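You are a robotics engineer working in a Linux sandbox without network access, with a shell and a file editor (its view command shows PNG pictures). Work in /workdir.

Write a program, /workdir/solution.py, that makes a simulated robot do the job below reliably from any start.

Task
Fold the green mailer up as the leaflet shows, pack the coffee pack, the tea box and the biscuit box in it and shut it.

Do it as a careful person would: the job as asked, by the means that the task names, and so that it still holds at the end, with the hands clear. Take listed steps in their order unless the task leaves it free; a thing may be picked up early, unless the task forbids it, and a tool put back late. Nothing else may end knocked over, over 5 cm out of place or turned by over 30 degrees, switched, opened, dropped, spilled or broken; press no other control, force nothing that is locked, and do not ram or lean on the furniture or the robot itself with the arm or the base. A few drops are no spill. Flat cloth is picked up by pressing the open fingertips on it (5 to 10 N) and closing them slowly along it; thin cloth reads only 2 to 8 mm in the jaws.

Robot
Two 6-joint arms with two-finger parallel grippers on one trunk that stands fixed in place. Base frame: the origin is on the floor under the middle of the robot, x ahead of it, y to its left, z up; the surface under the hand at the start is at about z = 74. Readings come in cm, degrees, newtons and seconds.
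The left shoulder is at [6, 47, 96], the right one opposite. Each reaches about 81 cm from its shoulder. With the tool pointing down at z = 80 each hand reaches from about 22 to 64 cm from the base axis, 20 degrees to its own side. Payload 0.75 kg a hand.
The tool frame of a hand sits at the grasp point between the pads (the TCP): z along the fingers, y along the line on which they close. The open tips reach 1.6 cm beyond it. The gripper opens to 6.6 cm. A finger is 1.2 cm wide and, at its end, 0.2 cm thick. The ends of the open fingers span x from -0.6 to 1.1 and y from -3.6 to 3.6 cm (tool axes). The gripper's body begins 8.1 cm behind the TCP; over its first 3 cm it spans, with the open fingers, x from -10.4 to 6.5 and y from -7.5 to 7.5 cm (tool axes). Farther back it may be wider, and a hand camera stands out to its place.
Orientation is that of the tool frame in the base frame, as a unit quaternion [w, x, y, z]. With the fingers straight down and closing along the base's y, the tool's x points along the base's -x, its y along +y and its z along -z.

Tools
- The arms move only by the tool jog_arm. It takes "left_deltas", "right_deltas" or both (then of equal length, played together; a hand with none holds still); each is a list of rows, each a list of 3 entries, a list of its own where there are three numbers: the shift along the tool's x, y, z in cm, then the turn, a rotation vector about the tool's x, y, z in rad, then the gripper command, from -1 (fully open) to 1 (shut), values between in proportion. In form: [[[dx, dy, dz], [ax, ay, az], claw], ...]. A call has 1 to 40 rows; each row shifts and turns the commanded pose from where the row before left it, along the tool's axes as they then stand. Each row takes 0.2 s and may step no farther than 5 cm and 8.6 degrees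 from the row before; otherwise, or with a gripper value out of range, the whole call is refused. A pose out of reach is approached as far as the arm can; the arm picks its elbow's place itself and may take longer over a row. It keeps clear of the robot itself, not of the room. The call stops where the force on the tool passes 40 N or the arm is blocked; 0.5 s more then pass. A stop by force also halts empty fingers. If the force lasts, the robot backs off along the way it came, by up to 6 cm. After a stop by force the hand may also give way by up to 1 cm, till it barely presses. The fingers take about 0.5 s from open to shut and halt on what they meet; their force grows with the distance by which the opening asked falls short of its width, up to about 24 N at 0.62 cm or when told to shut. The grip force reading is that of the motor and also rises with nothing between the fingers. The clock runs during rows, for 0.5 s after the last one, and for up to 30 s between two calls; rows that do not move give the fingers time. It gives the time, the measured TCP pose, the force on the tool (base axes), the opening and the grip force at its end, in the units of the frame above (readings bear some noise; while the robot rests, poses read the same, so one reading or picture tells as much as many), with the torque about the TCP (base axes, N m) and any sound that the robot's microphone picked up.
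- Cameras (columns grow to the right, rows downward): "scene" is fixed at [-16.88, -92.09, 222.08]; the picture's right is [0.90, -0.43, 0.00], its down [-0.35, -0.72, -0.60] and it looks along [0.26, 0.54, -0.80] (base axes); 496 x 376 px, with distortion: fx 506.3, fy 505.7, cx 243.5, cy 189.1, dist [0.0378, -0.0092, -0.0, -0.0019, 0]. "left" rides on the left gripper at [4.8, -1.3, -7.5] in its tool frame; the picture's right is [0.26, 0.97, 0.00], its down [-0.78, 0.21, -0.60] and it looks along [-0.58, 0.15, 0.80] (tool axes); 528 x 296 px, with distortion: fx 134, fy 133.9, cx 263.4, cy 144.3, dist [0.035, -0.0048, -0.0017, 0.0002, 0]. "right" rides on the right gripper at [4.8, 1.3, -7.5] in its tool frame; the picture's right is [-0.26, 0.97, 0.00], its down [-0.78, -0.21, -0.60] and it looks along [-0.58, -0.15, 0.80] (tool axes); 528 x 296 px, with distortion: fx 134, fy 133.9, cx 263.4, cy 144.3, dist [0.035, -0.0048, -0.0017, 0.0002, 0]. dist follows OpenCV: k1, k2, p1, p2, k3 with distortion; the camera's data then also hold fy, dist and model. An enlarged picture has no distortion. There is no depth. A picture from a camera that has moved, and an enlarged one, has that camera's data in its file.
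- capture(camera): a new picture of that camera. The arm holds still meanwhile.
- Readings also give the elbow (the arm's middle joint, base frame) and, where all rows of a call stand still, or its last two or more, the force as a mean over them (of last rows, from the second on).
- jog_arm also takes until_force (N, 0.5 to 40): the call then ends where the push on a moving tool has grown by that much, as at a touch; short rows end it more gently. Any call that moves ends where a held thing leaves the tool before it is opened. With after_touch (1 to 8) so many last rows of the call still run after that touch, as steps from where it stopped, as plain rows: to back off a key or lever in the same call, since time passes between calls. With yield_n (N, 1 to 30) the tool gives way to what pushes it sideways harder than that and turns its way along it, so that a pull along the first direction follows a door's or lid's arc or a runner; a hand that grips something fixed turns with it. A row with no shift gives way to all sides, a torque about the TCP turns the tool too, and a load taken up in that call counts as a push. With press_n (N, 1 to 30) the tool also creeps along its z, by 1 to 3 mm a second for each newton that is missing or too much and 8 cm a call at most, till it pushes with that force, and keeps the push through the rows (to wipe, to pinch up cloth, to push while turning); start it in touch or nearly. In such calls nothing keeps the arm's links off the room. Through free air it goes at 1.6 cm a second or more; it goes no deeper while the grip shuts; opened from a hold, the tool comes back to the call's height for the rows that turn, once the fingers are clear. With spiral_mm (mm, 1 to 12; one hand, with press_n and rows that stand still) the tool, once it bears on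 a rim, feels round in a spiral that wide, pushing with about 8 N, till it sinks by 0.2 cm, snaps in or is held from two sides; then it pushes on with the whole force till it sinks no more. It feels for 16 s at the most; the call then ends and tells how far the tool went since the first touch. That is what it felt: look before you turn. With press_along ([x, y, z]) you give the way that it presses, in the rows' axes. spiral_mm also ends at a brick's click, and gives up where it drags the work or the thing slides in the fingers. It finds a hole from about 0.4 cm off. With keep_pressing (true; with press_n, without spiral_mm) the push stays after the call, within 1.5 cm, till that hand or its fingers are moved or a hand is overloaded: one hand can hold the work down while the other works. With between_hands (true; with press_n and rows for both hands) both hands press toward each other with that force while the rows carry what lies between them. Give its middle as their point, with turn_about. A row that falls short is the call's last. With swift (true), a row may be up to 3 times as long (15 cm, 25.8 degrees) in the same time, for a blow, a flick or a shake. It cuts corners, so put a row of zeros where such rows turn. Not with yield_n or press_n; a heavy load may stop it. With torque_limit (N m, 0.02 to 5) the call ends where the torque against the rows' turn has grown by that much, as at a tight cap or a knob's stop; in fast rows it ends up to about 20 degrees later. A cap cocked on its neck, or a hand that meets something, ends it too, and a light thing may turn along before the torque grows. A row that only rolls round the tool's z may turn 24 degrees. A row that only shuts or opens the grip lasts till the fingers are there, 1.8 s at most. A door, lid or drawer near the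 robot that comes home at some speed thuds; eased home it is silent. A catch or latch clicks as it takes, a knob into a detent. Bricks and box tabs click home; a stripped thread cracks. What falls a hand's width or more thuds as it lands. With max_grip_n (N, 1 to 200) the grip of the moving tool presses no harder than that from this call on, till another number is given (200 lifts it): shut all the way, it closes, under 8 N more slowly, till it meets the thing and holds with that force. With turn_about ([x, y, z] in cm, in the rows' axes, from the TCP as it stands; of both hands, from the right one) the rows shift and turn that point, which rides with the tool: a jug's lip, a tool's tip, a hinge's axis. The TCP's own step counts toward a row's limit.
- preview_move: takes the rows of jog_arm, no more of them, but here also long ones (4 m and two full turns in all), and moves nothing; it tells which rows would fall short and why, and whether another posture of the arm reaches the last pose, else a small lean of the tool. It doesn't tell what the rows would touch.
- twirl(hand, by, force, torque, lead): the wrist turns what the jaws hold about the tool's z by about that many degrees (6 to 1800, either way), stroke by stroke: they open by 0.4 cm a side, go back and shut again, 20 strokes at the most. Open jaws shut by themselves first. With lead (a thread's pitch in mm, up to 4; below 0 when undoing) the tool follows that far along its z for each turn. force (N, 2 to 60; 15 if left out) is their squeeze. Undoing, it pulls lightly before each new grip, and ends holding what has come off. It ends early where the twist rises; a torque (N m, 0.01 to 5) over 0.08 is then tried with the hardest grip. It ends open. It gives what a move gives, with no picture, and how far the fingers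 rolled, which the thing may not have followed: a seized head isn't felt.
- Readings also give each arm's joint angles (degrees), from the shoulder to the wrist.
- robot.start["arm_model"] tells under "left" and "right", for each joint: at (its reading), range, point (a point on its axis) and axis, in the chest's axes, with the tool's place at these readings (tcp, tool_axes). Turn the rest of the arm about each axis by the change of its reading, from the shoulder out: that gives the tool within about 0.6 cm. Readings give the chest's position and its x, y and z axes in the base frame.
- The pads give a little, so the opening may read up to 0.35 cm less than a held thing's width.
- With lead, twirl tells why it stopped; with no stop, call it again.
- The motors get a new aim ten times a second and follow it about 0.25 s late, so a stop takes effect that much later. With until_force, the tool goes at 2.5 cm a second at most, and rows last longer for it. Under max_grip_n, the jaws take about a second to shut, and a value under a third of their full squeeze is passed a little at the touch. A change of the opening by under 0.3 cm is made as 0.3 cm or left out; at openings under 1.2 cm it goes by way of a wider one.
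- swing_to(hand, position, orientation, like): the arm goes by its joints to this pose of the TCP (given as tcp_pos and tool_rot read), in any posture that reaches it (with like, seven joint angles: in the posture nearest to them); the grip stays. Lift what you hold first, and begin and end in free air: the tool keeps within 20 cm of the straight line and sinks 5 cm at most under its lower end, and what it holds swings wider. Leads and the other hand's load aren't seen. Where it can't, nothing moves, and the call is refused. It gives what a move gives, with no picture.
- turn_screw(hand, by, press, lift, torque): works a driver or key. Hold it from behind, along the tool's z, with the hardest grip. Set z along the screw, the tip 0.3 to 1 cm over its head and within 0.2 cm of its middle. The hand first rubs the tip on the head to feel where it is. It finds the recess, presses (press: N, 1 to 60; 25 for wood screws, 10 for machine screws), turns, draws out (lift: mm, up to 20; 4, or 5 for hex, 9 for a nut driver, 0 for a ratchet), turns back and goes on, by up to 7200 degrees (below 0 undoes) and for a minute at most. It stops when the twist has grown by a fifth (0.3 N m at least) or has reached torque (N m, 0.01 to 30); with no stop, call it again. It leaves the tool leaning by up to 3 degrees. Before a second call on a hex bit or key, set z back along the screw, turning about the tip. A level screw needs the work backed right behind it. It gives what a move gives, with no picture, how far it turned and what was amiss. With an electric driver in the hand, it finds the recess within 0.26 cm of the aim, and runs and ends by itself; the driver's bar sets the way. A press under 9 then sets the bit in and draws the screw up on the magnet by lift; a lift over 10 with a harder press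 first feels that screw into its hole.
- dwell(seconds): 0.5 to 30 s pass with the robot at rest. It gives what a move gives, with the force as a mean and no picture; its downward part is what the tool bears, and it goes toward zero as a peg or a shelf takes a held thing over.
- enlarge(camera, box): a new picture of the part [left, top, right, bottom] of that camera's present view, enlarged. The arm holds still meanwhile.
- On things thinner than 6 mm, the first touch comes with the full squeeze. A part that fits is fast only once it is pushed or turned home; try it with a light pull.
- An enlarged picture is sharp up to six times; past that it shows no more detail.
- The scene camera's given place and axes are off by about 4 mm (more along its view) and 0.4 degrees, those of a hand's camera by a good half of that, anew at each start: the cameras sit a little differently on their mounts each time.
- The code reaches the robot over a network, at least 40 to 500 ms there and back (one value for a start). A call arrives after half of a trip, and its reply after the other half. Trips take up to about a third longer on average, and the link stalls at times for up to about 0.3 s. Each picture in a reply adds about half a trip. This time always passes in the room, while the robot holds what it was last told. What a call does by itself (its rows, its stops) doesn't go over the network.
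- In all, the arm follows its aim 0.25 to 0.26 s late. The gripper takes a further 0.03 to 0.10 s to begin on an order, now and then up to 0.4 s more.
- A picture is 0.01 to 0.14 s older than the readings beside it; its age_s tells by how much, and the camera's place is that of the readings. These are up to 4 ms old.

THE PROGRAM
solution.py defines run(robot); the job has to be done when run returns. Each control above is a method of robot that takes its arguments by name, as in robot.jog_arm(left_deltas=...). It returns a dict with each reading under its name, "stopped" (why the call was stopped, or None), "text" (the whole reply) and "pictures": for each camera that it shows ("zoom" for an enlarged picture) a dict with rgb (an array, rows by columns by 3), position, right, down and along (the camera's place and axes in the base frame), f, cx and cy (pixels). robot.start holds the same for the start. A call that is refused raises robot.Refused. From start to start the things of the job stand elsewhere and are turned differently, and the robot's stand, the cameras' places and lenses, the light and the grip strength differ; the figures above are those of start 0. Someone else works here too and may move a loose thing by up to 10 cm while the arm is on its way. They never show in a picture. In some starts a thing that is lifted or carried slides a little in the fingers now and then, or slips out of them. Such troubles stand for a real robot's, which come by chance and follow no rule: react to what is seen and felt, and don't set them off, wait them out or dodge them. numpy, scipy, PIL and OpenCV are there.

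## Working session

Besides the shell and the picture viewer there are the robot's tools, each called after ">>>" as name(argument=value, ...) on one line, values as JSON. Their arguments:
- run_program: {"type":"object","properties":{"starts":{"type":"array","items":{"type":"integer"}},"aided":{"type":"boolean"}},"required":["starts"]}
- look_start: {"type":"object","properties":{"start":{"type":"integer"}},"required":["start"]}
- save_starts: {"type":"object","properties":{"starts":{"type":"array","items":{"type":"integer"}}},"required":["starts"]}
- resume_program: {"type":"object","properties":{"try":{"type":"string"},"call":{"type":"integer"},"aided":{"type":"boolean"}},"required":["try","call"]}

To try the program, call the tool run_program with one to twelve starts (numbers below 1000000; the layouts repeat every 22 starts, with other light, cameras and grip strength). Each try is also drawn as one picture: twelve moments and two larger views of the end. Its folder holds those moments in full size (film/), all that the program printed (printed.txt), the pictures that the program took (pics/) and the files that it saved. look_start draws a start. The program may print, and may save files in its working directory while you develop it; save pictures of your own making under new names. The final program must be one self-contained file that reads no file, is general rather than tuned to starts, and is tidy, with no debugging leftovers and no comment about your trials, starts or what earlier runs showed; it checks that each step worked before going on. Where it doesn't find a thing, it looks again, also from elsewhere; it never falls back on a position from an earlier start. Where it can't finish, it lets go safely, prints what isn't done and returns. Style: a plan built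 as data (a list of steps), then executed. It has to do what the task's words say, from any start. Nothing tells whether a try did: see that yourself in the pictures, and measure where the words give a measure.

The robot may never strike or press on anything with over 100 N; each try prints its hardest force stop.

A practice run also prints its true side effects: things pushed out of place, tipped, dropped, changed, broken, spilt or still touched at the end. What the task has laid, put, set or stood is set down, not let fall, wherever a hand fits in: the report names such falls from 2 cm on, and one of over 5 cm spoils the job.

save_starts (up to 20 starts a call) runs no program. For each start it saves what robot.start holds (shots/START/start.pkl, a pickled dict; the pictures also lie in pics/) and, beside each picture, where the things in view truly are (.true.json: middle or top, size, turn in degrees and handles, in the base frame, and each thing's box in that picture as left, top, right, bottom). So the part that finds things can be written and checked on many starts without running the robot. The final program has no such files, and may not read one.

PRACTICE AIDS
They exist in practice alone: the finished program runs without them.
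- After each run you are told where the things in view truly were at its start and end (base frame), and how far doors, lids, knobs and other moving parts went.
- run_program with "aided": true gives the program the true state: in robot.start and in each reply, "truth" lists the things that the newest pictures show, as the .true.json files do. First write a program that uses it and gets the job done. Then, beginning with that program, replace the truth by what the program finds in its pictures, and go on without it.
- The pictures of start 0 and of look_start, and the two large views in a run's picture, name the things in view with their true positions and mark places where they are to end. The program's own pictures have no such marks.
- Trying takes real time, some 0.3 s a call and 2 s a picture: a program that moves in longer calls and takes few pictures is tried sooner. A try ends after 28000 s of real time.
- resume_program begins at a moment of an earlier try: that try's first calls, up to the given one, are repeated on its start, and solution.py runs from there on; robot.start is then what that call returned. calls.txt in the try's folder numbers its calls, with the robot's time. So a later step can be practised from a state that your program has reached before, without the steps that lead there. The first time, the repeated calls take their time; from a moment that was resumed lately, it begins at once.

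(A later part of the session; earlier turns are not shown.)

>>> run_program(starts=[20,21,110,111,112,113,114,115,116,117,118,119], aided=false)

```text
start 20: the program ran to its end; ended at 1692 s after 724 calls; force stops 0; side effects: none; picture: runs/095_start20/film.png
truly, at the start (base frame, cm): green mailer middle [32.2, 8.5, 74.1], turned -97.0 degrees; coffee pack middle [23.5, 33.7, 75.6], turned 172.0 degrees; green mailer inside top [32.6, 8.4, 74.3], turned -97.0 degrees; tea box middle [54.3, 29.7, 75.5], turned 48.0 degrees; biscuit box middle [37.4, -33.0, 75.3], turned -84.0 degrees; green mailer right wall top middle [30.3, -8.4, 74.1], turned to 0.0 degrees (shut 90.0, open 0.0); green mailer right outer wall middle [30.7, -4.9, 74.1], turned to 0.0 degrees (shut 90.0, open 0.0); green mailer right back ear middle [39.9, -5.3, 74.1], turned to 0.0 degrees (shut 90.0, open 0.0); green mailer right inner wall middle [29.9, -11.8, 74.1], turned to 0.0 degrees (shut 90.0, open 0.0); green mailer right front ear middle [21.6, -3.1, 74.1], turned to -0.0 degrees (shut 90.0, open 0.0); green mailer right lid wing middle [49.3, -5.2, 74.1], turned to 0.0 degrees (shut 90.0, open 0.0); green mailer back wall middle [41.5, 7.4, 74.1], turned to -0.0 degrees (shut 90.0, open 0.0); green mailer left inner wall middle [34.6, 28.7, 74.1], turned to 0.0 degrees (shut 90.0, open 0.0); green mailer front wall middle [23.0, 9.6, 74.1], turned to 0.0 degrees (shut 90.0, open 0.0); green mailer left wall top middle [34.2, 25.3, 74.1], turned to 0.0 degrees (shut 90.0, open 0.0); green mailer lid middle [50.6, 6.3, 74.1], turned to -0.0 degrees (shut 90.0, open 0.0)
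truly, at the end (base frame, cm): green mailer right wall top middle [36.4, -13.2, 80.4], turned to 93.5 degrees (shut 90.0, open 0.0); green mailer right outer wall middle [36.4, -13.5, 77.3], turned to 89.6 degrees (shut 90.0, open 0.0); green mailer right lid wing middle [36.5, -12.4, 77.9], turned to 88.9 degrees (shut 90.0, open 0.0); green mailer right inner wall middle [36.5, -12.8, 77.3], turned to 86.0 degrees (shut 90.0, open 0.0)
truly, parts that move: green mailer right wall top turns from 90 (shut) to 0 (open) degrees: 0 at the start, -0.4 to 99.7 on the way, 93.5 at the end; green mailer right outer wall turns from 90 (shut) to 0 (open) degrees: 0 at the start, 0 to 90.4 on the way, 89.6 at the end; green mailer right back ear turns from 90 (shut) to 0 (open) degrees: 0 at the start, -75.8 to 144.4 on the way, 89.6 at the end; green mailer right inner wall turns from 90 (shut) to 0 (open) degrees: 0 at the start, 0 to 109.5 on the way, 86 at the end; green mailer right front ear turns from 90 (shut) to 0 (open) degrees: -0 at the start, -0.4 to 152.7 on the way, 89.5 at the end; green mailer right lid wing turns from 90 (shut) to 0 (open) degrees: 0 at the start, -8.2 to 92.4 on the way, 88.9 at the end; green mailer back wall turns from 90 (shut) to 0 (open) degrees: -0 at the start, -0.7 to 161.4 on the way, 91.2 at the end; green mailer left inner wall turns from 90 (shut) to 0 (open) degrees: 0 at the start, 0 to 109.1 on the way, 84.7 at the end
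set the coffee pack aside: an arm was stopped: stopped in row 5 (left hand): the held thing left the tool; the commanded pose is now the measured one
set the coffee pack aside: the hand has no room at the coffee pack
The mailer is folded, packed and shut.

start 21: the program ran to its end; ended at 1528 s after 642 calls; force stops 0; side effects: none; picture: runs/095_start21/film.png
truly, at the start (base frame, cm): green mailer middle [30.3, 7.1, 74.1], turned -99.0 degrees; coffee pack middle [26.6, 45.8, 75.6], turned 135.0 degrees; green mailer inside top [30.7, 7.1, 74.3], turned -99.0 degrees; tea box middle [51.4, 27.9, 75.5], turned 100.0 degrees; biscuit box middle [30.7, -31.3, 75.3], turned -26.0 degrees; green mailer right outer wall middle [28.2, -6.2, 74.1], turned to 0.0 degrees (shut 90.0, open 0.0); green mailer right wall top middle [27.7, -9.7, 74.1], turned to 0.0 degrees (shut 90.0, open 0.0); green mailer left wall top middle [32.9, 23.9, 74.1], turned to 0.0 degrees (shut 90.0, open 0.0); green mailer left inner wall middle [33.4, 27.3, 74.1], turned to 0.0 degrees (shut 90.0, open 0.0); green mailer right back ear middle [37.4, -6.9, 74.1], turned to 0.0 degrees (shut 90.0, open 0.0); green mailer left outer wall middle [32.4, 20.5, 74.1], turned to 0.0 degrees (shut 90.0, open 0.0); green mailer right front ear middle [19.3, -4.1, 74.1], turned to -0.0 degrees (shut 90.0, open 0.0); green mailer right inner wall middle [27.2, -13.1, 74.1], turned to 0.0 degrees (shut 90.0, open 0.0); green mailer left back ear middle [41.3, 18.3, 74.1], turned to 0.0 degrees (shut 90.0, open 0.0); green mailer back wall middle [39.5, 5.7, 74.1], turned to -0.0 degrees (shut 90.0, open 0.0); green mailer left front ear middle [23.2, 21.1, 74.1], turned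 to -0.0 degrees (shut 90.0, open 0.0)
truly, at the end (base frame, cm): green mailer right wall top middle [35.2, -12.4, 80.4], turned to 94.8 degrees (shut 90.0, open 0.0); green mailer right outer wall middle [35.2, -12.7, 77.3], turned to 89.6 degrees (shut 90.0, open 0.0); green mailer right lid wing middle [35.3, -11.6, 77.9], turned to 89.0 degrees (shut 90.0, open 0.0); green mailer right inner wall middle [35.3, -12.0, 77.3], turned to 84.6 degrees (shut 90.0, open 0.0)
truly, parts that move: green mailer right outer wall turns from 90 (shut) to 0 (open) degrees: 0 at the start, -0.1 to 90.4 on the way, 89.6 at the end; green mailer right wall top turns from 90 (shut) to 0 (open) degrees: 0 at the start, -0.5 to 99.2 on the way, 94.8 at the end; green mailer left wall top turns from 90 (shut) to 0 (open) degrees: 0 at the start, -0.7 to 97.8 on the way, 94.8 at the end; green mailer left inner wall turns from 90 (shut) to 0 (open) degrees: 0 at the start, 0 to 102.2 on the way, 84.6 at the end; green mailer right back ear turns from 90 (shut) to 0 (open) degrees: 0 at the start, -53.6 to 150.7 on the way, 89.6 at the end; green mailer left outer wall turns from 90 (shut) to 0 (open) degrees: 0 at the start, -0.1 to 90.5 on the way, 89.6 at the end; green mailer right front ear turns from 90 (shut) to 0 (open) degrees: -0 at the start, -0.3 to 153.3 on the way, 89.5 at the end; green mailer right inner wall turns from 90 (shut) to 0 (open) degrees: 0 at the start, 0 to 109.5 on the way, 84.6 at the end
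The mailer is folded, packed and shut.

start 110: the program ran to its end; ended at 1514 s after 641 calls; force stops 0; side effects: none; picture: runs/095_start110/film.png
truly, at the start (base frame, cm): green mailer middle [29.9, 0.9, 74.1], turned -100.0 degrees; coffee pack middle [25.1, 29.6, 75.6], turned 113.0 degrees; green mailer inside top [30.3, 0.8, 74.3], turned -100.0 degrees; tea box middle [41.2, 30.8, 75.5], turned 127.0 degrees; biscuit box middle [28.6, -34.8, 75.3], turned 3.0 degrees; green mailer left inner wall middle [33.5, 21.0, 74.1], turned to 0.0 degrees (shut 90.0, open 0.0); green mailer left wall top middle [32.9, 17.6, 74.1], turned to 0.0 degrees (shut 90.0, open 0.0); green mailer left outer wall middle [32.3, 14.2, 74.1], turned to 0.0 degrees (shut 90.0, open 0.0); green mailer left back ear middle [41.2, 11.8, 74.1], turned to 0.0 degrees (shut 90.0, open 0.0); green mailer left front ear middle [23.1, 15.0, 74.1], turned to -0.0 degrees (shut 90.0, open 0.0); green mailer right outer wall middle [27.5, -12.4, 74.1], turned to 0.0 degrees (shut 90.0, open 0.0); green mailer left lid wing middle [50.2, 8.9, 74.1], turned to 0.0 degrees (shut 90.0, open 0.0); green mailer right wall top middle [26.9, -15.8, 74.1], turned to 0.0 degrees (shut 90.0, open 0.0); green mailer right front ear middle [18.6, -10.0, 74.1], turned to -0.0 degrees (shut 90.0, open 0.0); green mailer right back ear middle [36.6, -13.3, 74.1], turned to 0.0 degrees (shut 90.0, open 0.0); green mailer front wall middle [20.8, 2.5, 74.1], turned to 0.0 degrees (shut 90.0, open 0.0)
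truly, at the end (base frame, cm): green mailer middle [36.9, -3.1, 74.1], turned -99.0 degrees; green mailer right wall top middle [35.3, -13.0, 80.4], turned to 94.8 degrees (shut 90.0, open 0.0); green mailer right outer wall middle [35.3, -13.3, 77.3], turned to 89.6 degrees (shut 90.0, open 0.0); green mailer right lid wing middle [35.5, -12.2, 77.9], turned to 89.0 degrees (shut 90.0, open 0.0); green mailer right inner wall middle [35.4, -12.6, 77.3], turned to 84.6 degrees (shut 90.0, open 0.0)
truly, parts that move: green mailer left inner wall turns from 90 (shut) to 0 (open) degrees: 0 at the start, 0 to 105.7 on the way, 84.6 at the end; green mailer left wall top turns from 90 (shut) to 0 (open) degrees: 0 at the start, -0.7 to 99 on the way, 94.8 at the end; green mailer left outer wall turns from 90 (shut) to 0 (open) degrees: 0 at the start, -0.1 to 90.4 on the way, 89.6 at the end; green mailer left back ear turns from 90 (shut) to 0 (open) degrees: 0 at the start, -74.3 to 151.8 on the way, 89.6 at the end; green mailer left front ear turns from 90 (shut) to 0 (open) degrees: -0 at the start, -1.4 to 155.8 on the way, 89.5 at the end; green mailer right outer wall turns from 90 (shut) to 0 (open) degrees: 0 at the start, 0 to 90.4 on the way, 89.6 at the end; green mailer left lid wing turns from 90 (shut) to 0 (open) degrees: 0 at the start, -14.2 to 91.2 on the way, 89 at the end; green mailer right wall top turns from 90 (shut) to 0 (open) degrees: 0 at the start, -0.5 to 99.8 on the way, 94.8 at the end
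The mailer is folded, packed and shut.

start 111: the program ran to its end; ended at 544 s after 220 calls; force stops 5, the hardest at 40 N; side effects: none; picture: runs/095_start111/film.png
truly, at the start (base frame, cm): green mailer middle [34.7, -2.2, 74.1], turned -111.0 degrees; coffee pack middle [42.4, 42.9, 75.6], turned -16.0 degrees; green mailer inside top [35.1, -2.3, 74.3], turned -111.0 degrees; tea box middle [48.9, 25.9, 75.5], turned -111.0 degrees; biscuit box middle [29.5, -35.9, 75.3], turned 163.0 degrees; green mailer front wall middle [26.0, 1.2, 74.1], turned to 0.0 degrees (shut 90.0, open 0.0); green mailer right front ear middle [21.5, -10.7, 74.1], turned to -0.0 degrees (shut 90.0, open 0.0); green mailer right outer wall middle [29.8, -14.8, 74.1], turned to 0.0 degrees (shut 90.0, open 0.0); green mailer right wall top middle [28.5, -18.0, 74.1], turned to 0.0 degrees (shut 90.0, open 0.0); green mailer back wall middle [43.4, -5.5, 74.1], turned to -0.0 degrees (shut 90.0, open 0.0); green mailer right inner wall middle [27.3, -21.2, 74.1], turned to 0.0 degrees (shut 90.0, open 0.0); green mailer right back ear middle [38.6, -17.4, 74.1], turned to 0.0 degrees (shut 90.0, open 0.0); green mailer left inner wall middle [42.1, 16.9, 74.1], turned to 0.0 degrees (shut 90.0, open 0.0); green mailer left wall top middle [40.8, 13.7, 74.1], turned to 0.0 degrees (shut 90.0, open 0.0); green mailer left front ear middle [30.7, 13.0, 74.1], turned to -0.0 degrees (shut 90.0, open 0.0); green mailer left outer wall middle [39.6, 10.4, 74.1], turned to 0.0 degrees (shut 90.0, open 0.0)
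truly, at the end (base frame, cm): green mailer middle [26.3, 39.1, 76.6], turned -122.0 degrees; coffee pack middle [42.4, 42.9, 75.6], turned -16.0 degrees; tea box middle [32.2, 39.1, 75.5], turned -92.0 degrees; biscuit box middle [29.6, -39.0, 75.3], turned 90.0 degrees; green mailer tuck flap middle [22.6, 38.2, 91.9], turned to 0.4 degrees (shut 90.0, open 0.0); green mailer left lid wing middle [35.1, 44.8, 88.9], turned to 1.2 degrees (shut 90.0, open 0.0); green mailer lid middle [29.2, 35.2, 86.9], turned to 88.7 degrees (shut 90.0, open 0.0); green mailer right lid wing middle [23.0, 25.6, 84.8], turned to 2.6 degrees (shut 90.0, open 0.0); green mailer left back ear middle [39.0, 45.1, 83.0], turned to 0.4 degrees (shut 90.0, open 0.0); green mailer back wall middle [32.4, 34.4, 80.9], turned to 39.1 degrees (shut 90.0, open 0.0); green mailer left inner wall middle [37.0, 56.1, 79.9], turned to 0.0 degrees (shut 90.0, open 0.0); green mailer front wall middle [18.8, 44.2, 74.8], turned to 16.7 degrees (shut 90.0, open 0.0); green mailer right back ear middle [25.6, 23.8, 78.6], turned to 0.1 degrees (shut 90.0, open 0.0); green mailer right outer wall middle [19.2, 27.9, 74.2], turned to 0.2 degrees (shut 90.0, open 0.0); green mailer right front ear middle [12.2, 33.5, 72.6], turned to 1.0 degrees (shut 90.0, open 0.0); green mailer right wall top middle [17.4, 24.9, 73.6], turned to -0.1 degrees (shut 90.0, open 0.0)
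truly, parts that move: green mailer front wall turns from 90 (shut) to 0 (open) degrees: 0 at the start, 0 to 36.7 on the way, 16.7 at the end; green mailer right front ear turns from 90 (shut) to 0 (open) degrees: -0 at the start, -0 to 1 on the way, 1 at the end; green mailer right outer wall turns from 90 (shut) to 0 (open) degrees: 0 at the start, 0 to 0.6 on the way, 0.2 at the end; green mailer right wall top turns from 90 (shut) to 0 (open) degrees: 0 at the start, -0.1 to 0 on the way, -0.1 at the end; green mailer back wall turns from 90 (shut) to 0 (open) degrees: -0 at the start, -0.6 to 87.7 on the way, 39.1 at the end; green mailer right inner wall turns from 90 (shut) to 0 (open) degrees: 0 at the start, 0 to 0 on the way, -0 at the end; green mailer right back ear turns from 90 (shut) to 0 (open) degrees: 0 at the start, 0 to 0.1 on the way, 0.1 at the end; green mailer left inner wall turns from 90 (shut) to 0 (open) degrees: 0 at the start, 0 to 0.7 on the way, 0 at the end
arm was blocked (forearm on something outside); the commanded pose is now the measured one
looking: an arm was stopped: stopped in row 3 (left hand): the arm was blocked (forearm on something outside); the commanded pose is now the measured one
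push the blank outward: an arm was stopped: stopped in row 3 (left hand): the arm was blocked; the commanded pose is now the measured one
letting go: an arm was stopped: stopped in row 3 (left hand): the arm was blocked; the commanded pose is now the measured one
looking: an arm was stopped: stopped in row 3 (left hand): the arm was blocked; the commanded pose is now the measured one
push the blank outward: an arm was stopped: stopped in row 3 (left hand): the arm was blocked; the commanded pose is now the measured one
letting go: an arm was stopped: stopped in row 3 (left hand): the arm was blocked (forearm on something outside); the commanded pose is now the measured one
looking: an arm was stopped: stopped in row 3 (left hand): the arm was blocked (forearm on something outside); the commanded pose is now the measured one
push the blank outward: swing_to was refused: it found no way there; nothing moved
letting go: an arm was stopped: stopped in row 3 (left hand): the arm was blocked (forearm on something outside); the commanded pose is now the measured one
looking: an arm was stopped: stopped in row 3 (left hand): the arm was blocked (forearm on something outside); the commanded pose is now the measured one
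push the blank outward: swing_to was refused: it found no way there; nothing moved
letting go: an arm was stopped: stopped in row 3 (left hand): the arm was blocked (forearm on something outside); the commanded pose is now the measured one
looking: an arm was stopped: stopped in row 3 (left hand): the arm was blocked; the commanded pose is now the measured one
Not done: push the blank outward; raise the front wall; fold the right back ear in; fold the right front ear in; fold the left back ear in; fold the left front ear in; curl the left side; roll and lock the left side; lean the lid back; curl the right side; roll and lock the right side; set the tray straight; pack the coffee pack; push the coffee pack to its wall; pack the tea box; push the tea box to its wall; pack the biscuit box; leave room for a wing beside the tea box; leave room for a wing beside the biscuit box; leave room for a wing beside the coffee pack; crease the flap; fold the wings in; draw the box near; tuck the flap in; press the lid shut

start 112: the program ran to its end; ended at 1626 s after 706 calls; force stops 0; side effects: none; picture: runs/095_start112/film.png
truly, at the start (base frame, cm): green mailer middle [29.9, 2.7, 74.1], turned -118.0 degrees; coffee pack middle [23.4, 33.0, 75.6], turned 137.0 degrees; green mailer inside top [30.2, 2.5, 74.3], turned -118.0 degrees; tea box middle [48.6, 33.1, 75.5], turned -95.0 degrees; biscuit box middle [48.1, -32.5, 75.3], turned 161.0 degrees; green mailer right outer wall middle [23.5, -9.2, 74.1], turned to 0.0 degrees (shut 90.0, open 0.0); green mailer right back ear middle [32.0, -12.8, 74.1], turned to 0.0 degrees (shut 90.0, open 0.0); green mailer back wall middle [38.1, -1.6, 74.1], turned to -0.0 degrees (shut 90.0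, open 0.0); green mailer right wall top middle [21.9, -12.3, 74.1], turned to 0.0 degrees (shut 90.0, open 0.0); green mailer right front ear middle [15.8, -4.2, 74.1], turned to -0.0 degrees (shut 90.0, open 0.0); green mailer right inner wall middle [20.3, -15.3, 74.1], turned to 0.0 degrees (shut 90.0, open 0.0); green mailer front wall middle [21.6, 7.1, 74.1], turned to 0.0 degrees (shut 90.0, open 0.0); green mailer left inner wall middle [39.4, 20.8, 74.1], turned to 0.0 degrees (shut 90.0, open 0.0); green mailer left wall top middle [37.8, 17.7, 74.1], turned to 0.0 degrees (shut 90.0, open 0.0); green mailer right lid wing middle [40.9, -16.1, 74.1], turned to 0.0 degrees (shut 90.0, open 0.0); green mailer lid middle [46.2, -5.9, 74.1], turned to -0.0 degrees (shut 90.0, open 0.0)
truly, at the end (base frame, cm): green mailer right wall top middle [35.2, -13.0, 80.4], turned to 94.7 degrees (shut 90.0, open 0.0); green mailer right outer wall middle [35.1, -13.3, 77.3], turned to 89.6 degrees (shut 90.0, open 0.0); green mailer right lid wing middle [35.4, -12.2, 77.9], turned to 89.0 degrees (shut 90.0, open 0.0); green mailer right inner wall middle [35.3, -12.6, 77.3], turned to 84.6 degrees (shut 90.0, open 0.0)
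truly, parts that move: green mailer right outer wall turns from 90 (shut) to 0 (open) degrees: 0 at the start, 0 to 90.4 on the way, 89.6 at the end; green mailer right back ear turns from 90 (shut) to 0 (open) degrees: 0 at the start, -76 to 144.7 on the way, 89.6 at the end; green mailer back wall turns from 90 (shut) to 0 (open) degrees: -0 at the start, -0.8 to 161.5 on the way, 91.2 at the end; green mailer right wall top turns from 90 (shut) to 0 (open) degrees: 0 at the start, -0.4 to 99.5 on the way, 94.7 at the end; green mailer right front ear turns from 90 (shut) to 0 (open) degrees: -0 at the start, -0.1 to 155.1 on the way, 89.5 at the end; green mailer right inner wall turns from 90 (shut) to 0 (open) degrees: 0 at the start, 0 to 108.2 on the way, 84.6 at the end; green mailer front wall turns from 90 (shut) to 0 (open) degrees: 0 at the start, 0 to 131.7 on the way, 89.2 at the end; green mailer left inner wall turns from 90 (shut) to 0 (open) degrees: 0 at the start, 0 to 104.5 on the way, 84.6 at the end
The mailer is folded, packed and shut.

start 113: the program ran to its end; ended at 1619 s after 637 calls; force stops 0; side effects: none; picture: runs/095_start113/film.png
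truly, at the start (base frame, cm): green mailer middle [23.7, 0.2, 74.1], turned -85.0 degrees; coffee pack middle [29.1, 36.5, 75.6], turned -63.0 degrees; green mailer inside top [24.1, 0.2, 74.3], turned -85.0 degrees; tea box middle [52.2, 27.9, 75.5], turned -49.0 degrees; biscuit box middle [42.7, -30.3, 75.3], turned 104.0 degrees; green mailer left lid wing middle [41.3, 13.1, 74.1], turned to 0.0 degrees (shut 90.0, open 0.0); green mailer left back ear middle [31.8, 13.6, 74.1], turned to 0.0 degrees (shut 90.0, open 0.0); green mailer left inner wall middle [22.1, 20.5, 74.1], turned to 0.0 degrees (shut 90.0, open 0.0); green mailer back wall middle [33.0, 0.9, 74.1], turned to -0.0 degrees (shut 90.0, open 0.0); green mailer left wall top middle [22.3, 17.1, 74.1], turned to 0.0 degrees (shut 90.0, open 0.0); green mailer right back ear middle [33.8, -11.8, 74.1], turned to 0.0 degrees (shut 90.0, open 0.0); green mailer right outer wall middle [24.8, -13.3, 74.1], turned to 0.0 degrees (shut 90.0, open 0.0); green mailer right wall top middle [25.0, -16.8, 74.1], turned to 0.0 degrees (shut 90.0, open 0.0); green mailer left outer wall middle [22.6, 13.6, 74.1], turned to 0.0 degrees (shut 90.0, open 0.0); green mailer front wall middle [14.4, -0.6, 74.1], turned to 0.0 degrees (shut 90.0, open 0.0); green mailer lid middle [42.1, 1.6, 74.1], turned to -0.0 degrees (shut 90.0, open 0.0)
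truly, at the end (base frame, cm): green mailer right wall top middle [35.6, -13.3, 80.4], turned to 94.0 degrees (shut 90.0, open 0.0); green mailer right outer wall middle [35.6, -13.6, 77.3], turned to 89.6 degrees (shut 90.0, open 0.0); green mailer right lid wing middle [35.8, -12.5, 77.9], turned to 88.9 degrees (shut 90.0, open 0.0); green mailer right inner wall middle [35.7, -12.9, 77.3], turned to 85.5 degrees (shut 90.0, open 0.0)
truly, parts that move: green mailer left lid wing turns from 90 (shut) to 0 (open) degrees: 0 at the start, -13.4 to 91.9 on the way, 88.9 at the end; green mailer left back ear turns from 90 (shut) to 0 (open) degrees: 0 at the start, -75.6 to 151.6 on the way, 89.6 at the end; green mailer left inner wall turns from 90 (shut) to 0 (open) degrees: 0 at the start, 0 to 110.8 on the way, 86.1 at the end; green mailer back wall turns from 90 (shut) to 0 (open) degrees: -0 at the start, -0.6 to 161.4 on the way, 91.2 at the end; green mailer left wall top turns from 90 (shut) to 0 (open) degrees: 0 at the start, -0.6 to 95.7 on the way, 93.3 at the end; green mailer right back ear turns from 90 (shut) to 0 (open) degrees: 0 at the start, -75.6 to 148.3 on the way, 89.6 at the end; green mailer right outer wall turns from 90 (shut) to 0 (open) degrees: 0 at the start, 0 to 90.4 on the way, 89.6 at the end; green mailer right wall top turns from 90 (shut) to 0 (open) degrees: 0 at the start, -0.4 to 99.3 on the way, 94 at the end
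The mailer is folded, packed and shut.

start 114: the program ran to its end; ended at 1515 s after 666 calls; force stops 0; side effects: none; picture: runs/095_start114/film.png
truly, at the start (base frame, cm): green mailer middle [29.8, 0.0, 74.1], turned -85.0 degrees; coffee pack middle [29.4, 33.6, 75.6], turned -122.0 degrees; green mailer inside top [30.2, 0.0, 74.3], turned -85.0 degrees; tea box middle [55.0, 29.3, 75.5], turned -99.0 degrees; biscuit box middle [21.9, -35.0, 75.3], turned 107.0 degrees; green mailer left inner wall middle [28.1, 20.3, 74.1], turned to 0.0 degrees (shut 90.0, open 0.0); green mailer left wall top middle [28.4, 16.9, 74.1], turned to 0.0 degrees (shut 90.0, open 0.0); green mailer left back ear middle [37.9, 13.4, 74.1], turned to 0.0 degrees (shut 90.0, open 0.0); green mailer left outer wall middle [28.7, 13.4, 74.1], turned to 0.0 degrees (shut 90.0, open 0.0); green mailer left lid wing middle [47.3, 13.0, 74.1], turned to 0.0 degrees (shut 90.0, open 0.0); green mailer left front ear middle [19.6, 11.9, 74.1], turned to -0.0 degrees (shut 90.0, open 0.0); green mailer back wall middle [39.1, 0.7, 74.1], turned to -0.0 degrees (shut 90.0, open 0.0); green mailer lid middle [48.2, 1.5, 74.1], turned to -0.0 degrees (shut 90.0, open 0.0); green mailer front wall middle [20.6, -0.8, 74.1], turned to 0.0 degrees (shut 90.0, open 0.0); green mailer tuck flap middle [57.0, 2.2, 74.1], turned to -0.0 degrees (shut 90.0, open 0.0); long wide pane middle [44.5, -78.5, 74.5], turned 0.0 degrees
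truly, at the end (base frame, cm): green mailer right wall top middle [35.5, -13.1, 80.4], turned to 94.8 degrees (shut 90.0, open 0.0); green mailer right outer wall middle [35.5, -13.5, 77.3], turned to 89.6 degrees (shut 90.0, open 0.0); green mailer right lid wing middle [35.6, -12.4, 77.9], turned to 89.0 degrees (shut 90.0, open 0.0); green mailer right inner wall middle [35.6, -12.8, 77.3], turned to 84.6 degrees (shut 90.0, open 0.0)
truly, parts that move: green mailer left inner wall turns from 90 (shut) to 0 (open) degrees: 0 at the start, 0 to 109.9 on the way, 85.2 at the end; green mailer left wall top turns from 90 (shut) to 0 (open) degrees: 0 at the start, -0.7 to 98.4 on the way, 94.2 at the end; green mailer left back ear turns from 90 (shut) to 0 (open) degrees: 0 at the start, -72.9 to 153.7 on the way, 89.6 at the end; green mailer left outer wall turns from 90 (shut) to 0 (open) degrees: 0 at the start, -0.1 to 90.7 on the way, 89.6 at the end; green mailer left lid wing turns from 90 (shut) to 0 (open) degrees: 0 at the start, -19 to 91.8 on the way, 88.9 at the end; green mailer left front ear turns from 90 (shut) to 0 (open) degrees: -0 at the start, -0.9 to 153.3 on the way, 89.5 at the end; green mailer back wall turns from 90 (shut) to 0 (open) degrees: -0 at the start, -0.5 to 160.6 on the way, 91.2 at the end; green mailer lid turns from 90 (shut) to 0 (open) degrees: -0 at the start, -50.7 to 91 on the way, 91 at the end
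pack the coffee pack: an arm was stopped: stopped in row 12 (left hand): the held thing left the tool; the commanded pose is now the measured one
The mailer is folded, packed and shut.

start 115: the program ran to its end; ended at 1602 s after 632 calls; force stops 0; side effects: none; picture: runs/095_start115/film.png
truly, at the start (base frame, cm): green mailer middle [28.8, 5.4, 74.1], turned -80.0 degrees; coffee pack middle [33.4, 35.1, 75.6], turned -163.0 degrees; green mailer inside top [29.2, 5.5, 74.3], turned -80.0 degrees; tea box middle [45.6, 30.5, 75.5], turned -164.0 degrees; biscuit box middle [27.5, -37.1, 75.3], turned -123.0 degrees; green mailer right outer wall middle [31.1, -7.9, 74.1], turned to 0.0 degrees (shut 90.0, open 0.0); green mailer right wall top middle [31.7, -11.3, 74.1], turned to 0.0 degrees (shut 90.0, open 0.0); green mailer right back ear middle [40.0, -5.6, 74.1], turned to 0.0 degrees (shut 90.0, open 0.0); green mailer right inner wall middle [32.3, -14.7, 74.1], turned to 0.0 degrees (shut 90.0, open 0.0); green mailer right front ear middle [22.0, -8.7, 74.1], turned to -0.0 degrees (shut 90.0, open 0.0); green mailer back wall middle [38.0, 7.0, 74.1], turned to -0.0 degrees (shut 90.0, open 0.0); green mailer right lid wing middle [49.1, -2.8, 74.1], turned to 0.0 degrees (shut 90.0, open 0.0); green mailer front wall middle [19.7, 3.9, 74.1], turned to 0.0 degrees (shut 90.0, open 0.0); green mailer lid middle [47.0, 8.5, 74.1], turned to -0.0 degrees (shut 90.0, open 0.0); green mailer left back ear middle [35.7, 19.5, 74.1], turned to 0.0 degrees (shut 90.0, open 0.0); green mailer left lid wing middle [45.2, 19.9, 74.1], turned to 0.0 degrees (shut 90.0, open 0.0)
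truly, at the end (base frame, cm): green mailer middle [36.9, -2.4, 74.1], turned -95.0 degrees; green mailer right wall top middle [36.0, -12.3, 80.4], turned to 93.9 degrees (shut 90.0, open 0.0); green mailer right outer wall middle [36.0, -12.7, 77.3], turned to 89.6 degrees (shut 90.0, open 0.0); green mailer right lid wing middle [36.1, -11.6, 77.9], turned to 89.0 degrees (shut 90.0, open 0.0); green mailer right inner wall middle [36.0, -12.0, 77.3], turned to 85.5 degrees (shut 90.0, open 0.0)
truly, parts that move: green mailer right outer wall turns from 90 (shut) to 0 (open) degrees: 0 at the start, 0 to 90.4 on the way, 89.6 at the end; green mailer right wall top turns from 90 (shut) to 0 (open) degrees: 0 at the start, -0.4 to 99.2 on the way, 93.9 at the end; green mailer right back ear turns from 90 (shut) to 0 (open) degrees: 0 at the start, -64.3 to 143.6 on the way, 89.6 at the end; green mailer right inner wall turns from 90 (shut) to 0 (open) degrees: 0 at the start, 0 to 109.5 on the way, 85.5 at the end; green mailer right front ear turns from 90 (shut) to 0 (open) degrees: -0 at the start, -0.3 to 157.9 on the way, 89.5 at the end; green mailer back wall turns from 90 (shut) to 0 (open) degrees: -0 at the start, -0.6 to 157.8 on the way, 91.1 at the end; green mailer right lid wing turns from 90 (shut) to 0 (open) degrees: 0 at the start, -8.8 to 91.8 on the way, 89 at the end; green mailer front wall turns from 90 (shut) to 0 (open) degrees: 0 at the start, 0 to 133.1 on the way, 89.3 at the end
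The mailer is folded, packed and shut.

start 116: the program ran to its end; ended at 1657 s after 689 calls; force stops 0; side effects: none; picture: runs/095_start116/film.png
truly, at the start (base frame, cm): green mailer middle [32.0, 2.1, 74.1], turned -85.0 degrees; coffee pack middle [24.9, 37.5, 75.6], turned 31.0 degrees; green mailer inside top [32.4, 2.2, 74.3], turned -85.0 degrees; tea box middle [43.1, 31.2, 75.5], turned -96.0 degrees; biscuit box middle [25.5, -30.2, 75.3], turned 51.0 degrees; green mailer front wall middle [22.8, 1.3, 74.1], turned to 0.0 degrees (shut 90.0, open 0.0); green mailer right outer wall middle [33.2, -11.3, 74.1], turned to 0.0 degrees (shut 90.0, open 0.0); green mailer right front ear middle [24.0, -11.4, 74.1], turned to -0.0 degrees (shut 90.0, open 0.0); green mailer left inner wall middle [30.1, 22.5, 74.1], turned to 0.0 degrees (shut 90.0, open 0.0); green mailer left back ear middle [40.0, 15.6, 74.1], turned to 0.0 degrees (shut 90.0, open 0.0); green mailer left lid wing middle [49.4, 15.3, 74.1], turned to 0.0 degrees (shut 90.0, open 0.0); green mailer right wall top middle [33.5, -14.8, 74.1], turned to 0.0 degrees (shut 90.0, open 0.0); green mailer back wall middle [41.3, 3.0, 74.1], turned to -0.0 degrees (shut 90.0, open 0.0); green mailer left wall top middle [30.5, 19.0, 74.1], turned to 0.0 degrees (shut 90.0, open 0.0); green mailer right back ear middle [42.3, -9.7, 74.1], turned to 0.0 degrees (shut 90.0, open 0.0); green mailer right inner wall middle [33.8, -18.2, 74.1], turned to 0.0 degrees (shut 90.0, open 0.0)
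truly, at the end (base frame, cm): green mailer right wall top middle [35.9, -12.8, 80.4], turned to 94.8 degrees (shut 90.0, open 0.0); green mailer right outer wall middle [35.9, -13.1, 77.3], turned to 89.6 degrees (shut 90.0, open 0.0); green mailer right lid wing middle [36.1, -12.0, 77.9], turned to 89.0 degrees (shut 90.0, open 0.0); green mailer right inner wall middle [36.0, -12.4, 77.3], turned to 84.6 degrees (shut 90.0, open 0.0)
truly, parts that move: green mailer front wall turns from 90 (shut) to 0 (open) degrees: 0 at the start, 0 to 134.4 on the way, 89.3 at the end; green mailer right outer wall turns from 90 (shut) to 0 (open) degrees: 0 at the start, 0 to 90.4 on the way, 89.6 at the end; green mailer right front ear turns from 90 (shut) to 0 (open) degrees: -0 at the start, -0.6 to 151 on the way, 89.5 at the end; green mailer left inner wall turns from 90 (shut) to 0 (open) degrees: 0 at the start, 0 to 110.4 on the way, 85.4 at the end; green mailer left back ear turns from 90 (shut) to 0 (open) degrees: 0 at the start, -56.9 to 147.8 on the way, 89.6 at the end; green mailer left lid wing turns from 90 (shut) to 0 (open) degrees: 0 at the start, -13.3 to 91.8 on the way, 89 at the end; green mailer right wall top turns from 90 (shut) to 0 (open) degrees: 0 at the start, -0.5 to 99.1 on the way, 94.8 at the end; green mailer back wall turns from 90 (shut) to 0 (open) degrees: -0 at the start, -0.8 to 156.3 on the way, 91.1 at the end
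The mailer is folded, packed and shut.

start 117: the program ran to its end; ended at 1525 s after 646 calls; force stops 0; side effects: none; picture: runs/095_start117/film.png
truly, at the start (base frame, cm): green mailer middle [28.0, 6.8, 74.1], turned -102.0 degrees; coffee pack middle [33.1, 40.1, 75.6], turned 173.0 degrees; green mailer inside top [28.4, 6.7, 74.3], turned -102.0 degrees; tea box middle [46.6, 24.3, 75.5], turned -134.0 degrees; biscuit box middle [42.5, -36.4, 75.3], turned -155.0 degrees; green mailer left inner wall middle [32.1, 26.8, 74.1], turned to 0.0 degrees (shut 90.0, open 0.0); green mailer left wall top middle [31.4, 23.4, 74.1], turned to 0.0 degrees (shut 90.0, open 0.0); green mailer left back ear middle [39.6, 17.4, 74.1], turned to 0.0 degrees (shut 90.0, open 0.0); green mailer left outer wall middle [30.7, 20.0, 74.1], turned to 0.0 degrees (shut 90.0, open 0.0); green mailer left lid wing middle [48.5, 14.4, 74.1], turned to 0.0 degrees (shut 90.0, open 0.0); green mailer right back ear middle [34.5, -7.5, 74.1], turned to 0.0 degrees (shut 90.0, open 0.0); green mailer left front ear middle [21.6, 21.1, 74.1], turned to -0.0 degrees (shut 90.0, open 0.0); green mailer right lid wing middle [43.9, -8.2, 74.1], turned to 0.0 degrees (shut 90.0, open 0.0); green mailer right outer wall middle [25.3, -6.4, 74.1], turned to 0.0 degrees (shut 90.0, open 0.0); green mailer right wall top middle [24.6, -9.9, 74.1], turned to 0.0 degrees (shut 90.0, open 0.0); green mailer back wall middle [37.2, 4.9, 74.1], turned to -0.0 degrees (shut 90.0, open 0.0)
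truly, at the end (base frame, cm): green mailer right wall top middle [35.8, -13.4, 80.4], turned to 94.8 degrees (shut 90.0, open 0.0); green mailer right outer wall middle [35.8, -13.8, 77.3], turned to 89.6 degrees (shut 90.0, open 0.0); green mailer right lid wing middle [36.0, -12.7, 77.9], turned to 89.0 degrees (shut 90.0, open 0.0); green mailer right inner wall middle [35.9, -13.1, 77.3], turned to 84.6 degrees (shut 90.0, open 0.0)
truly, parts that move: green mailer left inner wall turns from 90 (shut) to 0 (open) degrees: 0 at the start, 0 to 110.2 on the way, 86.2 at the end; green mailer left wall top turns from 90 (shut) to 0 (open) degrees: 0 at the start, -0.7 to 99.4 on the way, 93.2 at the end; green mailer left back ear turns from 90 (shut) to 0 (open) degrees: 0 at the start, -75.5 to 152.1 on the way, 89.6 at the end; green mailer left outer wall turns from 90 (shut) to 0 (open) degrees: 0 at the start, -0.1 to 90.4 on the way, 89.6 at the end; green mailer left lid wing turns from 90 (shut) to 0 (open) degrees: 0 at the start, -18 to 90.8 on the way, 88.9 at the end; green mailer right back ear turns from 90 (shut) to 0 (open) degrees: 0 at the start, -75.5 to 147.7 on the way, 89.6 at the end; green mailer left front ear turns from 90 (shut) to 0 (open) degrees: -0 at the start, -1.5 to 151.8 on the way, 89.5 at the end; green mailer right lid wing turns from 90 (shut) to 0 (open) degrees: 0 at the start, -8.2 to 92.7 on the way, 89 at the end
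The mailer is folded, packed and shut.

start 118: the program ran to its end; ended at 1626 s after 646 calls; force stops 0; side effects: none; picture: runs/095_start118/film.png
truly, at the start (base frame, cm): green mailer middle [30.4, 6.4, 74.1], turned -71.0 degrees; coffee pack middle [23.3, 40.5, 75.6], turned 10.0 degrees; green mailer inside top [30.8, 6.6, 74.3], turned -71.0 degrees; tea box middle [40.0, 36.5, 75.5], turned -162.0 degrees; biscuit box middle [50.7, -34.4, 75.3], turned 173.0 degrees; green mailer left back ear middle [34.9, 21.5, 74.1], turned to 0.0 degrees (shut 90.0, open 0.0); green mailer left lid wing middle [44.2, 23.4, 74.1], turned to 0.0 degrees (shut 90.0, open 0.0); green mailer left inner wall middle [23.7, 25.7, 74.1], turned to 0.0 degrees (shut 90.0, open 0.0); green mailer left wall top middle [24.8, 22.5, 74.1], turned to 0.0 degrees (shut 90.0, open 0.0); green mailer left outer wall middle [26.0, 19.2, 74.1], turned to 0.0 degrees (shut 90.0, open 0.0); green mailer right front ear middle [26.0, -8.6, 74.1], turned to -0.0 degrees (shut 90.0, open 0.0); green mailer right outer wall middle [34.9, -6.3, 74.1], turned to 0.0 degrees (shut 90.0, open 0.0); green mailer right wall top middle [36.0, -9.6, 74.1], turned to 0.0 degrees (shut 90.0, open 0.0); green mailer front wall middle [21.7, 3.4, 74.1], turned to 0.0 degrees (shut 90.0, open 0.0); green mailer right inner wall middle [37.1, -12.8, 74.1], turned to 0.0 degrees (shut 90.0, open 0.0); green mailer lid middle [47.9, 12.5, 74.1], turned to -0.0 degrees (shut 90.0, open 0.0)
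truly, at the end (base frame, cm): green mailer middle [36.6, -2.7, 74.1], turned -96.0 degrees; green mailer right wall top middle [35.5, -12.6, 80.4], turned to 93.5 degrees (shut 90.0, open 0.0); green mailer right outer wall middle [35.4, -12.9, 77.3], turned to 89.6 degrees (shut 90.0, open 0.0); green mailer right lid wing middle [35.6, -11.8, 77.9], turned to 88.8 degrees (shut 90.0, open 0.0); green mailer right inner wall middle [35.5, -12.2, 77.3], turned to 86.0 degrees (shut 90.0, open 0.0)
truly, parts that move: green mailer left back ear turns from 90 (shut) to 0 (open) degrees: 0 at the start, -74.4 to 153.3 on the way, 89.6 at the end; green mailer left lid wing turns from 90 (shut) to 0 (open) degrees: 0 at the start, -15.3 to 92.6 on the way, 89 at the end; green mailer left inner wall turns from 90 (shut) to 0 (open) degrees: 0 at the start, 0 to 109.3 on the way, 85.4 at the end; green mailer left wall top turns from 90 (shut) to 0 (open) degrees: 0 at the start, -0.6 to 98.1 on the way, 93.9 at the end; green mailer left outer wall turns from 90 (shut) to 0 (open) degrees: 0 at the start, -0.1 to 90.4 on the way, 89.6 at the end; green mailer right front ear turns from 90 (shut) to 0 (open) degrees: -0 at the start, -0.4 to 155.7 on the way, 89.5 at the end; green mailer right outer wall turns from 90 (shut) to 0 (open) degrees: 0 at the start, 0 to 90.4 on the way, 89.6 at the end; green mailer right wall top turns from 90 (shut) to 0 (open) degrees: 0 at the start, -0.3 to 99.4 on the way, 93.5 at the end
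The mailer is folded, packed and shut.

start 119: the program ran to its end; ended at 1466 s after 660 calls; force stops 1, the hardest at 41 N; side effects: welcome biscuits was dropped, not set down; biscuit box was let fall 8 cm into its place; picture: runs/095_start119/film.png
truly, at the start (base frame, cm): green mailer middle [32.1, 9.1, 74.1], turned -117.0 degrees; coffee pack middle [30.6, 45.2, 75.6], turned 71.0 degrees; green mailer inside top [32.4, 9.0, 74.3], turned -117.0 degrees; tea box middle [50.6, 34.3, 75.5], turned -74.0 degrees; biscuit box middle [43.5, -33.0, 75.3], turned 13.0 degrees; green mailer right outer wall middle [26.0, -2.9, 74.1], turned to 0.0 degrees (shut 90.0, open 0.0); green mailer right wall top middle [24.5, -6.0, 74.1], turned to 0.0 degrees (shut 90.0, open 0.0); green mailer right back ear middle [34.6, -6.4, 74.1], turned to 0.0 degrees (shut 90.0, open 0.0); green mailer left wall top middle [39.7, 24.3, 74.1], turned to 0.0 degrees (shut 90.0, open 0.0); green mailer left inner wall middle [41.3, 27.4, 74.1], turned to 0.0 degrees (shut 90.0, open 0.0); green mailer left outer wall middle [38.1, 21.2, 74.1], turned to 0.0 degrees (shut 90.0, open 0.0); green mailer right inner wall middle [22.9, -9.1, 74.1], turned to 0.0 degrees (shut 90.0, open 0.0); green mailer left front ear middle [29.6, 24.6, 74.1], turned to -0.0 degrees (shut 90.0, open 0.0); green mailer right front ear middle [18.2, 1.9, 74.1], turned to -0.0 degrees (shut 90.0, open 0.0); green mailer back wall middle [40.4, 5.0, 74.1], turned to -0.0 degrees (shut 90.0, open 0.0); green mailer left back ear middle [46.0, 16.4, 74.1], turned to 0.0 degrees (shut 90.0, open 0.0)
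truly, at the end (base frame, cm): green mailer middle [38.9, 4.8, 74.1], turned -102.0 degrees; coffee pack middle [40.5, 10.4, 75.9], turned -103.0 degrees; green mailer inside top [39.3, 4.7, 74.3], turned -102.0 degrees; tea box middle [38.1, -1.3, 75.8], turned 78.0 degrees; biscuit box middle [39.6, -12.7, 75.3], turned 90.0 degrees; green mailer left wall top middle [41.0, 14.6, 80.5], turned to 90.1 degrees (shut 90.0, open 0.0); green mailer left front ear middle [37.7, 15.3, 77.2], turned to 89.5 degrees (shut 90.0, open 0.0); green mailer left lid wing middle [50.2, 14.2, 85.8], turned to 0.9 degrees (shut 90.0, open 0.0); green mailer left outer wall middle [41.1, 14.9, 77.3], turned to 89.6 degrees (shut 90.0, open 0.0); green mailer left inner wall middle [40.9, 14.2, 77.3], turned to 89.2 degrees (shut 90.0, open 0.0)
truly, parts that move: green mailer right outer wall turns from 90 (shut) to 0 (open) degrees: 0 at the start, 0 to 90.4 on the way, 89.6 at the end; green mailer right wall top turns from 90 (shut) to 0 (open) degrees: 0 at the start, -0.5 to 98.9 on the way, 90.4 at the end; green mailer right back ear turns from 90 (shut) to 0 (open) degrees: 0 at the start, -70.2 to 147.8 on the way, 89.5 at the end; green mailer left wall top turns from 90 (shut) to 0 (open) degrees: 0 at the start, -0.7 to 99.1 on the way, 90.1 at the end; green mailer left inner wall turns from 90 (shut) to 0 (open) degrees: 0 at the start, 0 to 108.6 on the way, 89.2 at the end; green mailer left outer wall turns from 90 (shut) to 0 (open) degrees: 0 at the start, -0.1 to 90.5 on the way, 89.6 at the end; green mailer right inner wall turns from 90 (shut) to 0 (open) degrees: 0 at the start, 0 to 110.5 on the way, 89 at the end; green mailer left front ear turns from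 90 (shut) to 0 (open) degrees: -0 at the start, -1.4 to 156.3 on the way, 89.5 at the end
pack the coffee pack: an arm was stopped: stopped in row 5 (left hand): the held thing left the tool; the commanded pose is now the measured one
pack the biscuit box: an arm was stopped: stopped in row 5 (right hand): the held thing left the tool; the commanded pose is now the measured one
pack the biscuit box: an arm was stopped: stopped in row 5 (right hand): the held thing left the tool; the commanded pose is now the measured one
pack the biscuit box: an arm was stopped: stopped in row 6 (right hand): the force on the tool passed its limit at 41 N (the readings are from after the stop); the commanded pose is now the measured one
pack the biscuit box: a finger has come down on the biscuit box
pack the biscuit box: a finger has come down on the biscuit box
pack the biscuit box: a finger has come down on the biscuit box
pack the biscuit box: a finger has come down on the biscuit box
pack the biscuit box: a finger has come down on the biscuit box
Not done: pack the biscuit box; leave room for a wing beside the tea box; leave room for a wing beside the biscuit box; leave room for a wing beside the coffee pack; crease the flap; fold the wings in; draw the box near; tuck the flap in; press the lid shut
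```

```bash
cd /workdir && cat runs/095_start111/printed.txt | cut -c1-200 | head -12; wc -l runs/095_start111/calls.txt; sed -n 95,200p runs/095_start111/calls.txt | cut -c1-170
```

```text
push the blank outward: an arm was stopped: stopped in row 14 (left hand): the force on the tool passed its limit at 40 N (the readings are from after the stop); the commanded pose is now the measured
letting go: an arm was stopped: stopped in row 7 (left hand): the force on the tool passed its limit at 40 N (the readings are from after the stop); the commanded pose is now the measured one
looking: an arm was stopped: stopped in row 4 (left hand): the force on the tool passed its limit at 40 N (the readings are from after the stop); the commanded pose is now the measured one
push the blank outward: an arm was stopped: stopped in row 3 (left hand): the force on the tool passed its limit at 40 N (the readings are from after the stop); the commanded pose is now the measured 
letting go: an arm was stopped: stopped in row 3 (left hand): the arm was blocked (forearm on something outside); the commanded pose is now the measured one
looking: an arm was stopped: stopped in row 3 (left hand): the arm was blocked (forearm on something outside); the commanded pose is now the measured one
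push the blank outward: an arm was stopped: stopped in row 3 (left hand): the force on the tool passed its limit at 40 N (the readings are from after the stop); the commanded pose is now the measured 
letting go: an arm was stopped: stopped in row 3 (left hand): the arm was blocked; the commanded pose is now the measured one
looking: an arm was stopped: stopped in row 3 (left hand): the arm was blocked (forearm on something outside); the commanded pose is now the measured one
push the blank outward: an arm was stopped: stopped in row 3 (left hand): the arm was blocked (forearm on something outside); the commanded pose is now the measured one
letting go: an arm was stopped: stopped in row 3 (left hand): the arm was blocked (forearm on something outside); the commanded pose is now the measured one
looking: an arm was stopped: stopped in row 3 (left hand): the arm was blocked (forearm on something outside); the commanded pose is now the measured one
218 runs/095_start111/calls.txt
95 222.6 s capture
96 224.9 s jog_arm
97 225.1 s capture
98 227.6 s jog_arm
99 227.8 s capture
100 230.3 s jog_arm
101 230.5 s capture
102 230.8 s enlarge
103 236.0 s jog_arm
104 236.2 s capture
105 239.5 s jog_arm
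106 242.1 s jog_arm
107 244.3 s jog_arm
108 245.8 s jog_arm
109 247.8 s jog_arm
110 249.6 s jog_arm
111 252.2 s jog_arm
112 254.9 s jog_arm
113 257.5 s jog_arm
114 260.1 s jog_arm
115 262.9 s jog_arm
116 266.7 s jog_arm
117 267.0 s capture
118 269.3 s jog_arm
119 269.5 s capture
120 271.8 s jog_arm
121 272.0 s capture
122 274.6 s jog_arm
123 274.8 s capture
124 275.1 s enlarge
125 280.5 s jog_arm
126 280.7 s capture
127 283.9 s jog_arm
128 286.0 s jog_arm
129 287.6 s jog_arm
130 289.9 s jog_arm
131 294.1 s jog_arm
132 299.8 s dwell
133 304.0 s jog_arm
134 306.6 s jog_arm
135 309.1 s jog_arm
136 312.8 s jog_arm
137 313.0 s capture
138 315.3 s jog_arm
139 315.5 s capture
140 318.1 s jog_arm
141 318.3 s capture
142 320.8 s jog_arm
143 321.0 s capture
144 321.4 s enlarge
145 327.8 s jog_arm
146 328.0 s capture
147 331.1 s jog_arm
148 333.3 s jog_arm
149 334.9 s jog_arm
150 337.2 s jog_arm
151 342.7 s jog_arm
152 349.4 s dwell
153 352.8 s jog_arm
154 355.4 s jog_arm
155 357.4 s jog_arm
156 360.6 s jog_arm
157 365.2 s jog_arm
158 372.0 s dwell
159 374.8 s jog_arm
160 379.6 s jog_arm
161 382.2 s jog_arm
162 384.2 s jog_arm
163 386.0 s jog_arm
164 389.0 s jog_arm
165 391.2 s jog_arm
166 409.9 s dwell
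167 417.0 s jog_arm
168 419.6 s jog_arm
169 422.7 s jog_arm
170 422.9 s capture
171 425.4 s jog_arm
172 425.6 s capture
173 430.1 s jog_arm
174 430.3 s capture
175 433.1 s jog_arm
176 433.3 s capture
177 433.7 s enlarge
178 458.4 s jog_arm
179 458.7 s capture
180 460.8 s jog_arm
181 461.0 s capture
182 461.4 s enlarge
183 494.9 s jog_arm
184 496.4 s jog_arm
185 498.4 s jog_arm
186 499.8 s jog_arm
187 501.0 s jog_arm
188 503.0 s jog_arm
189 504.2 s jog_arm
190 505.4 s jog_arm
191 506.6 s jog_arm
192 508.6 s jog_arm
193 509.8 s jog_arm
194 510.9 s jog_arm
195 512.1 s jog_arm
196 513.7 s jog_arm
197 514.9 s jog_arm
198 516.1 s jog_arm
199 517.2 s jog_arm
200 518.8 s jog_arm
```

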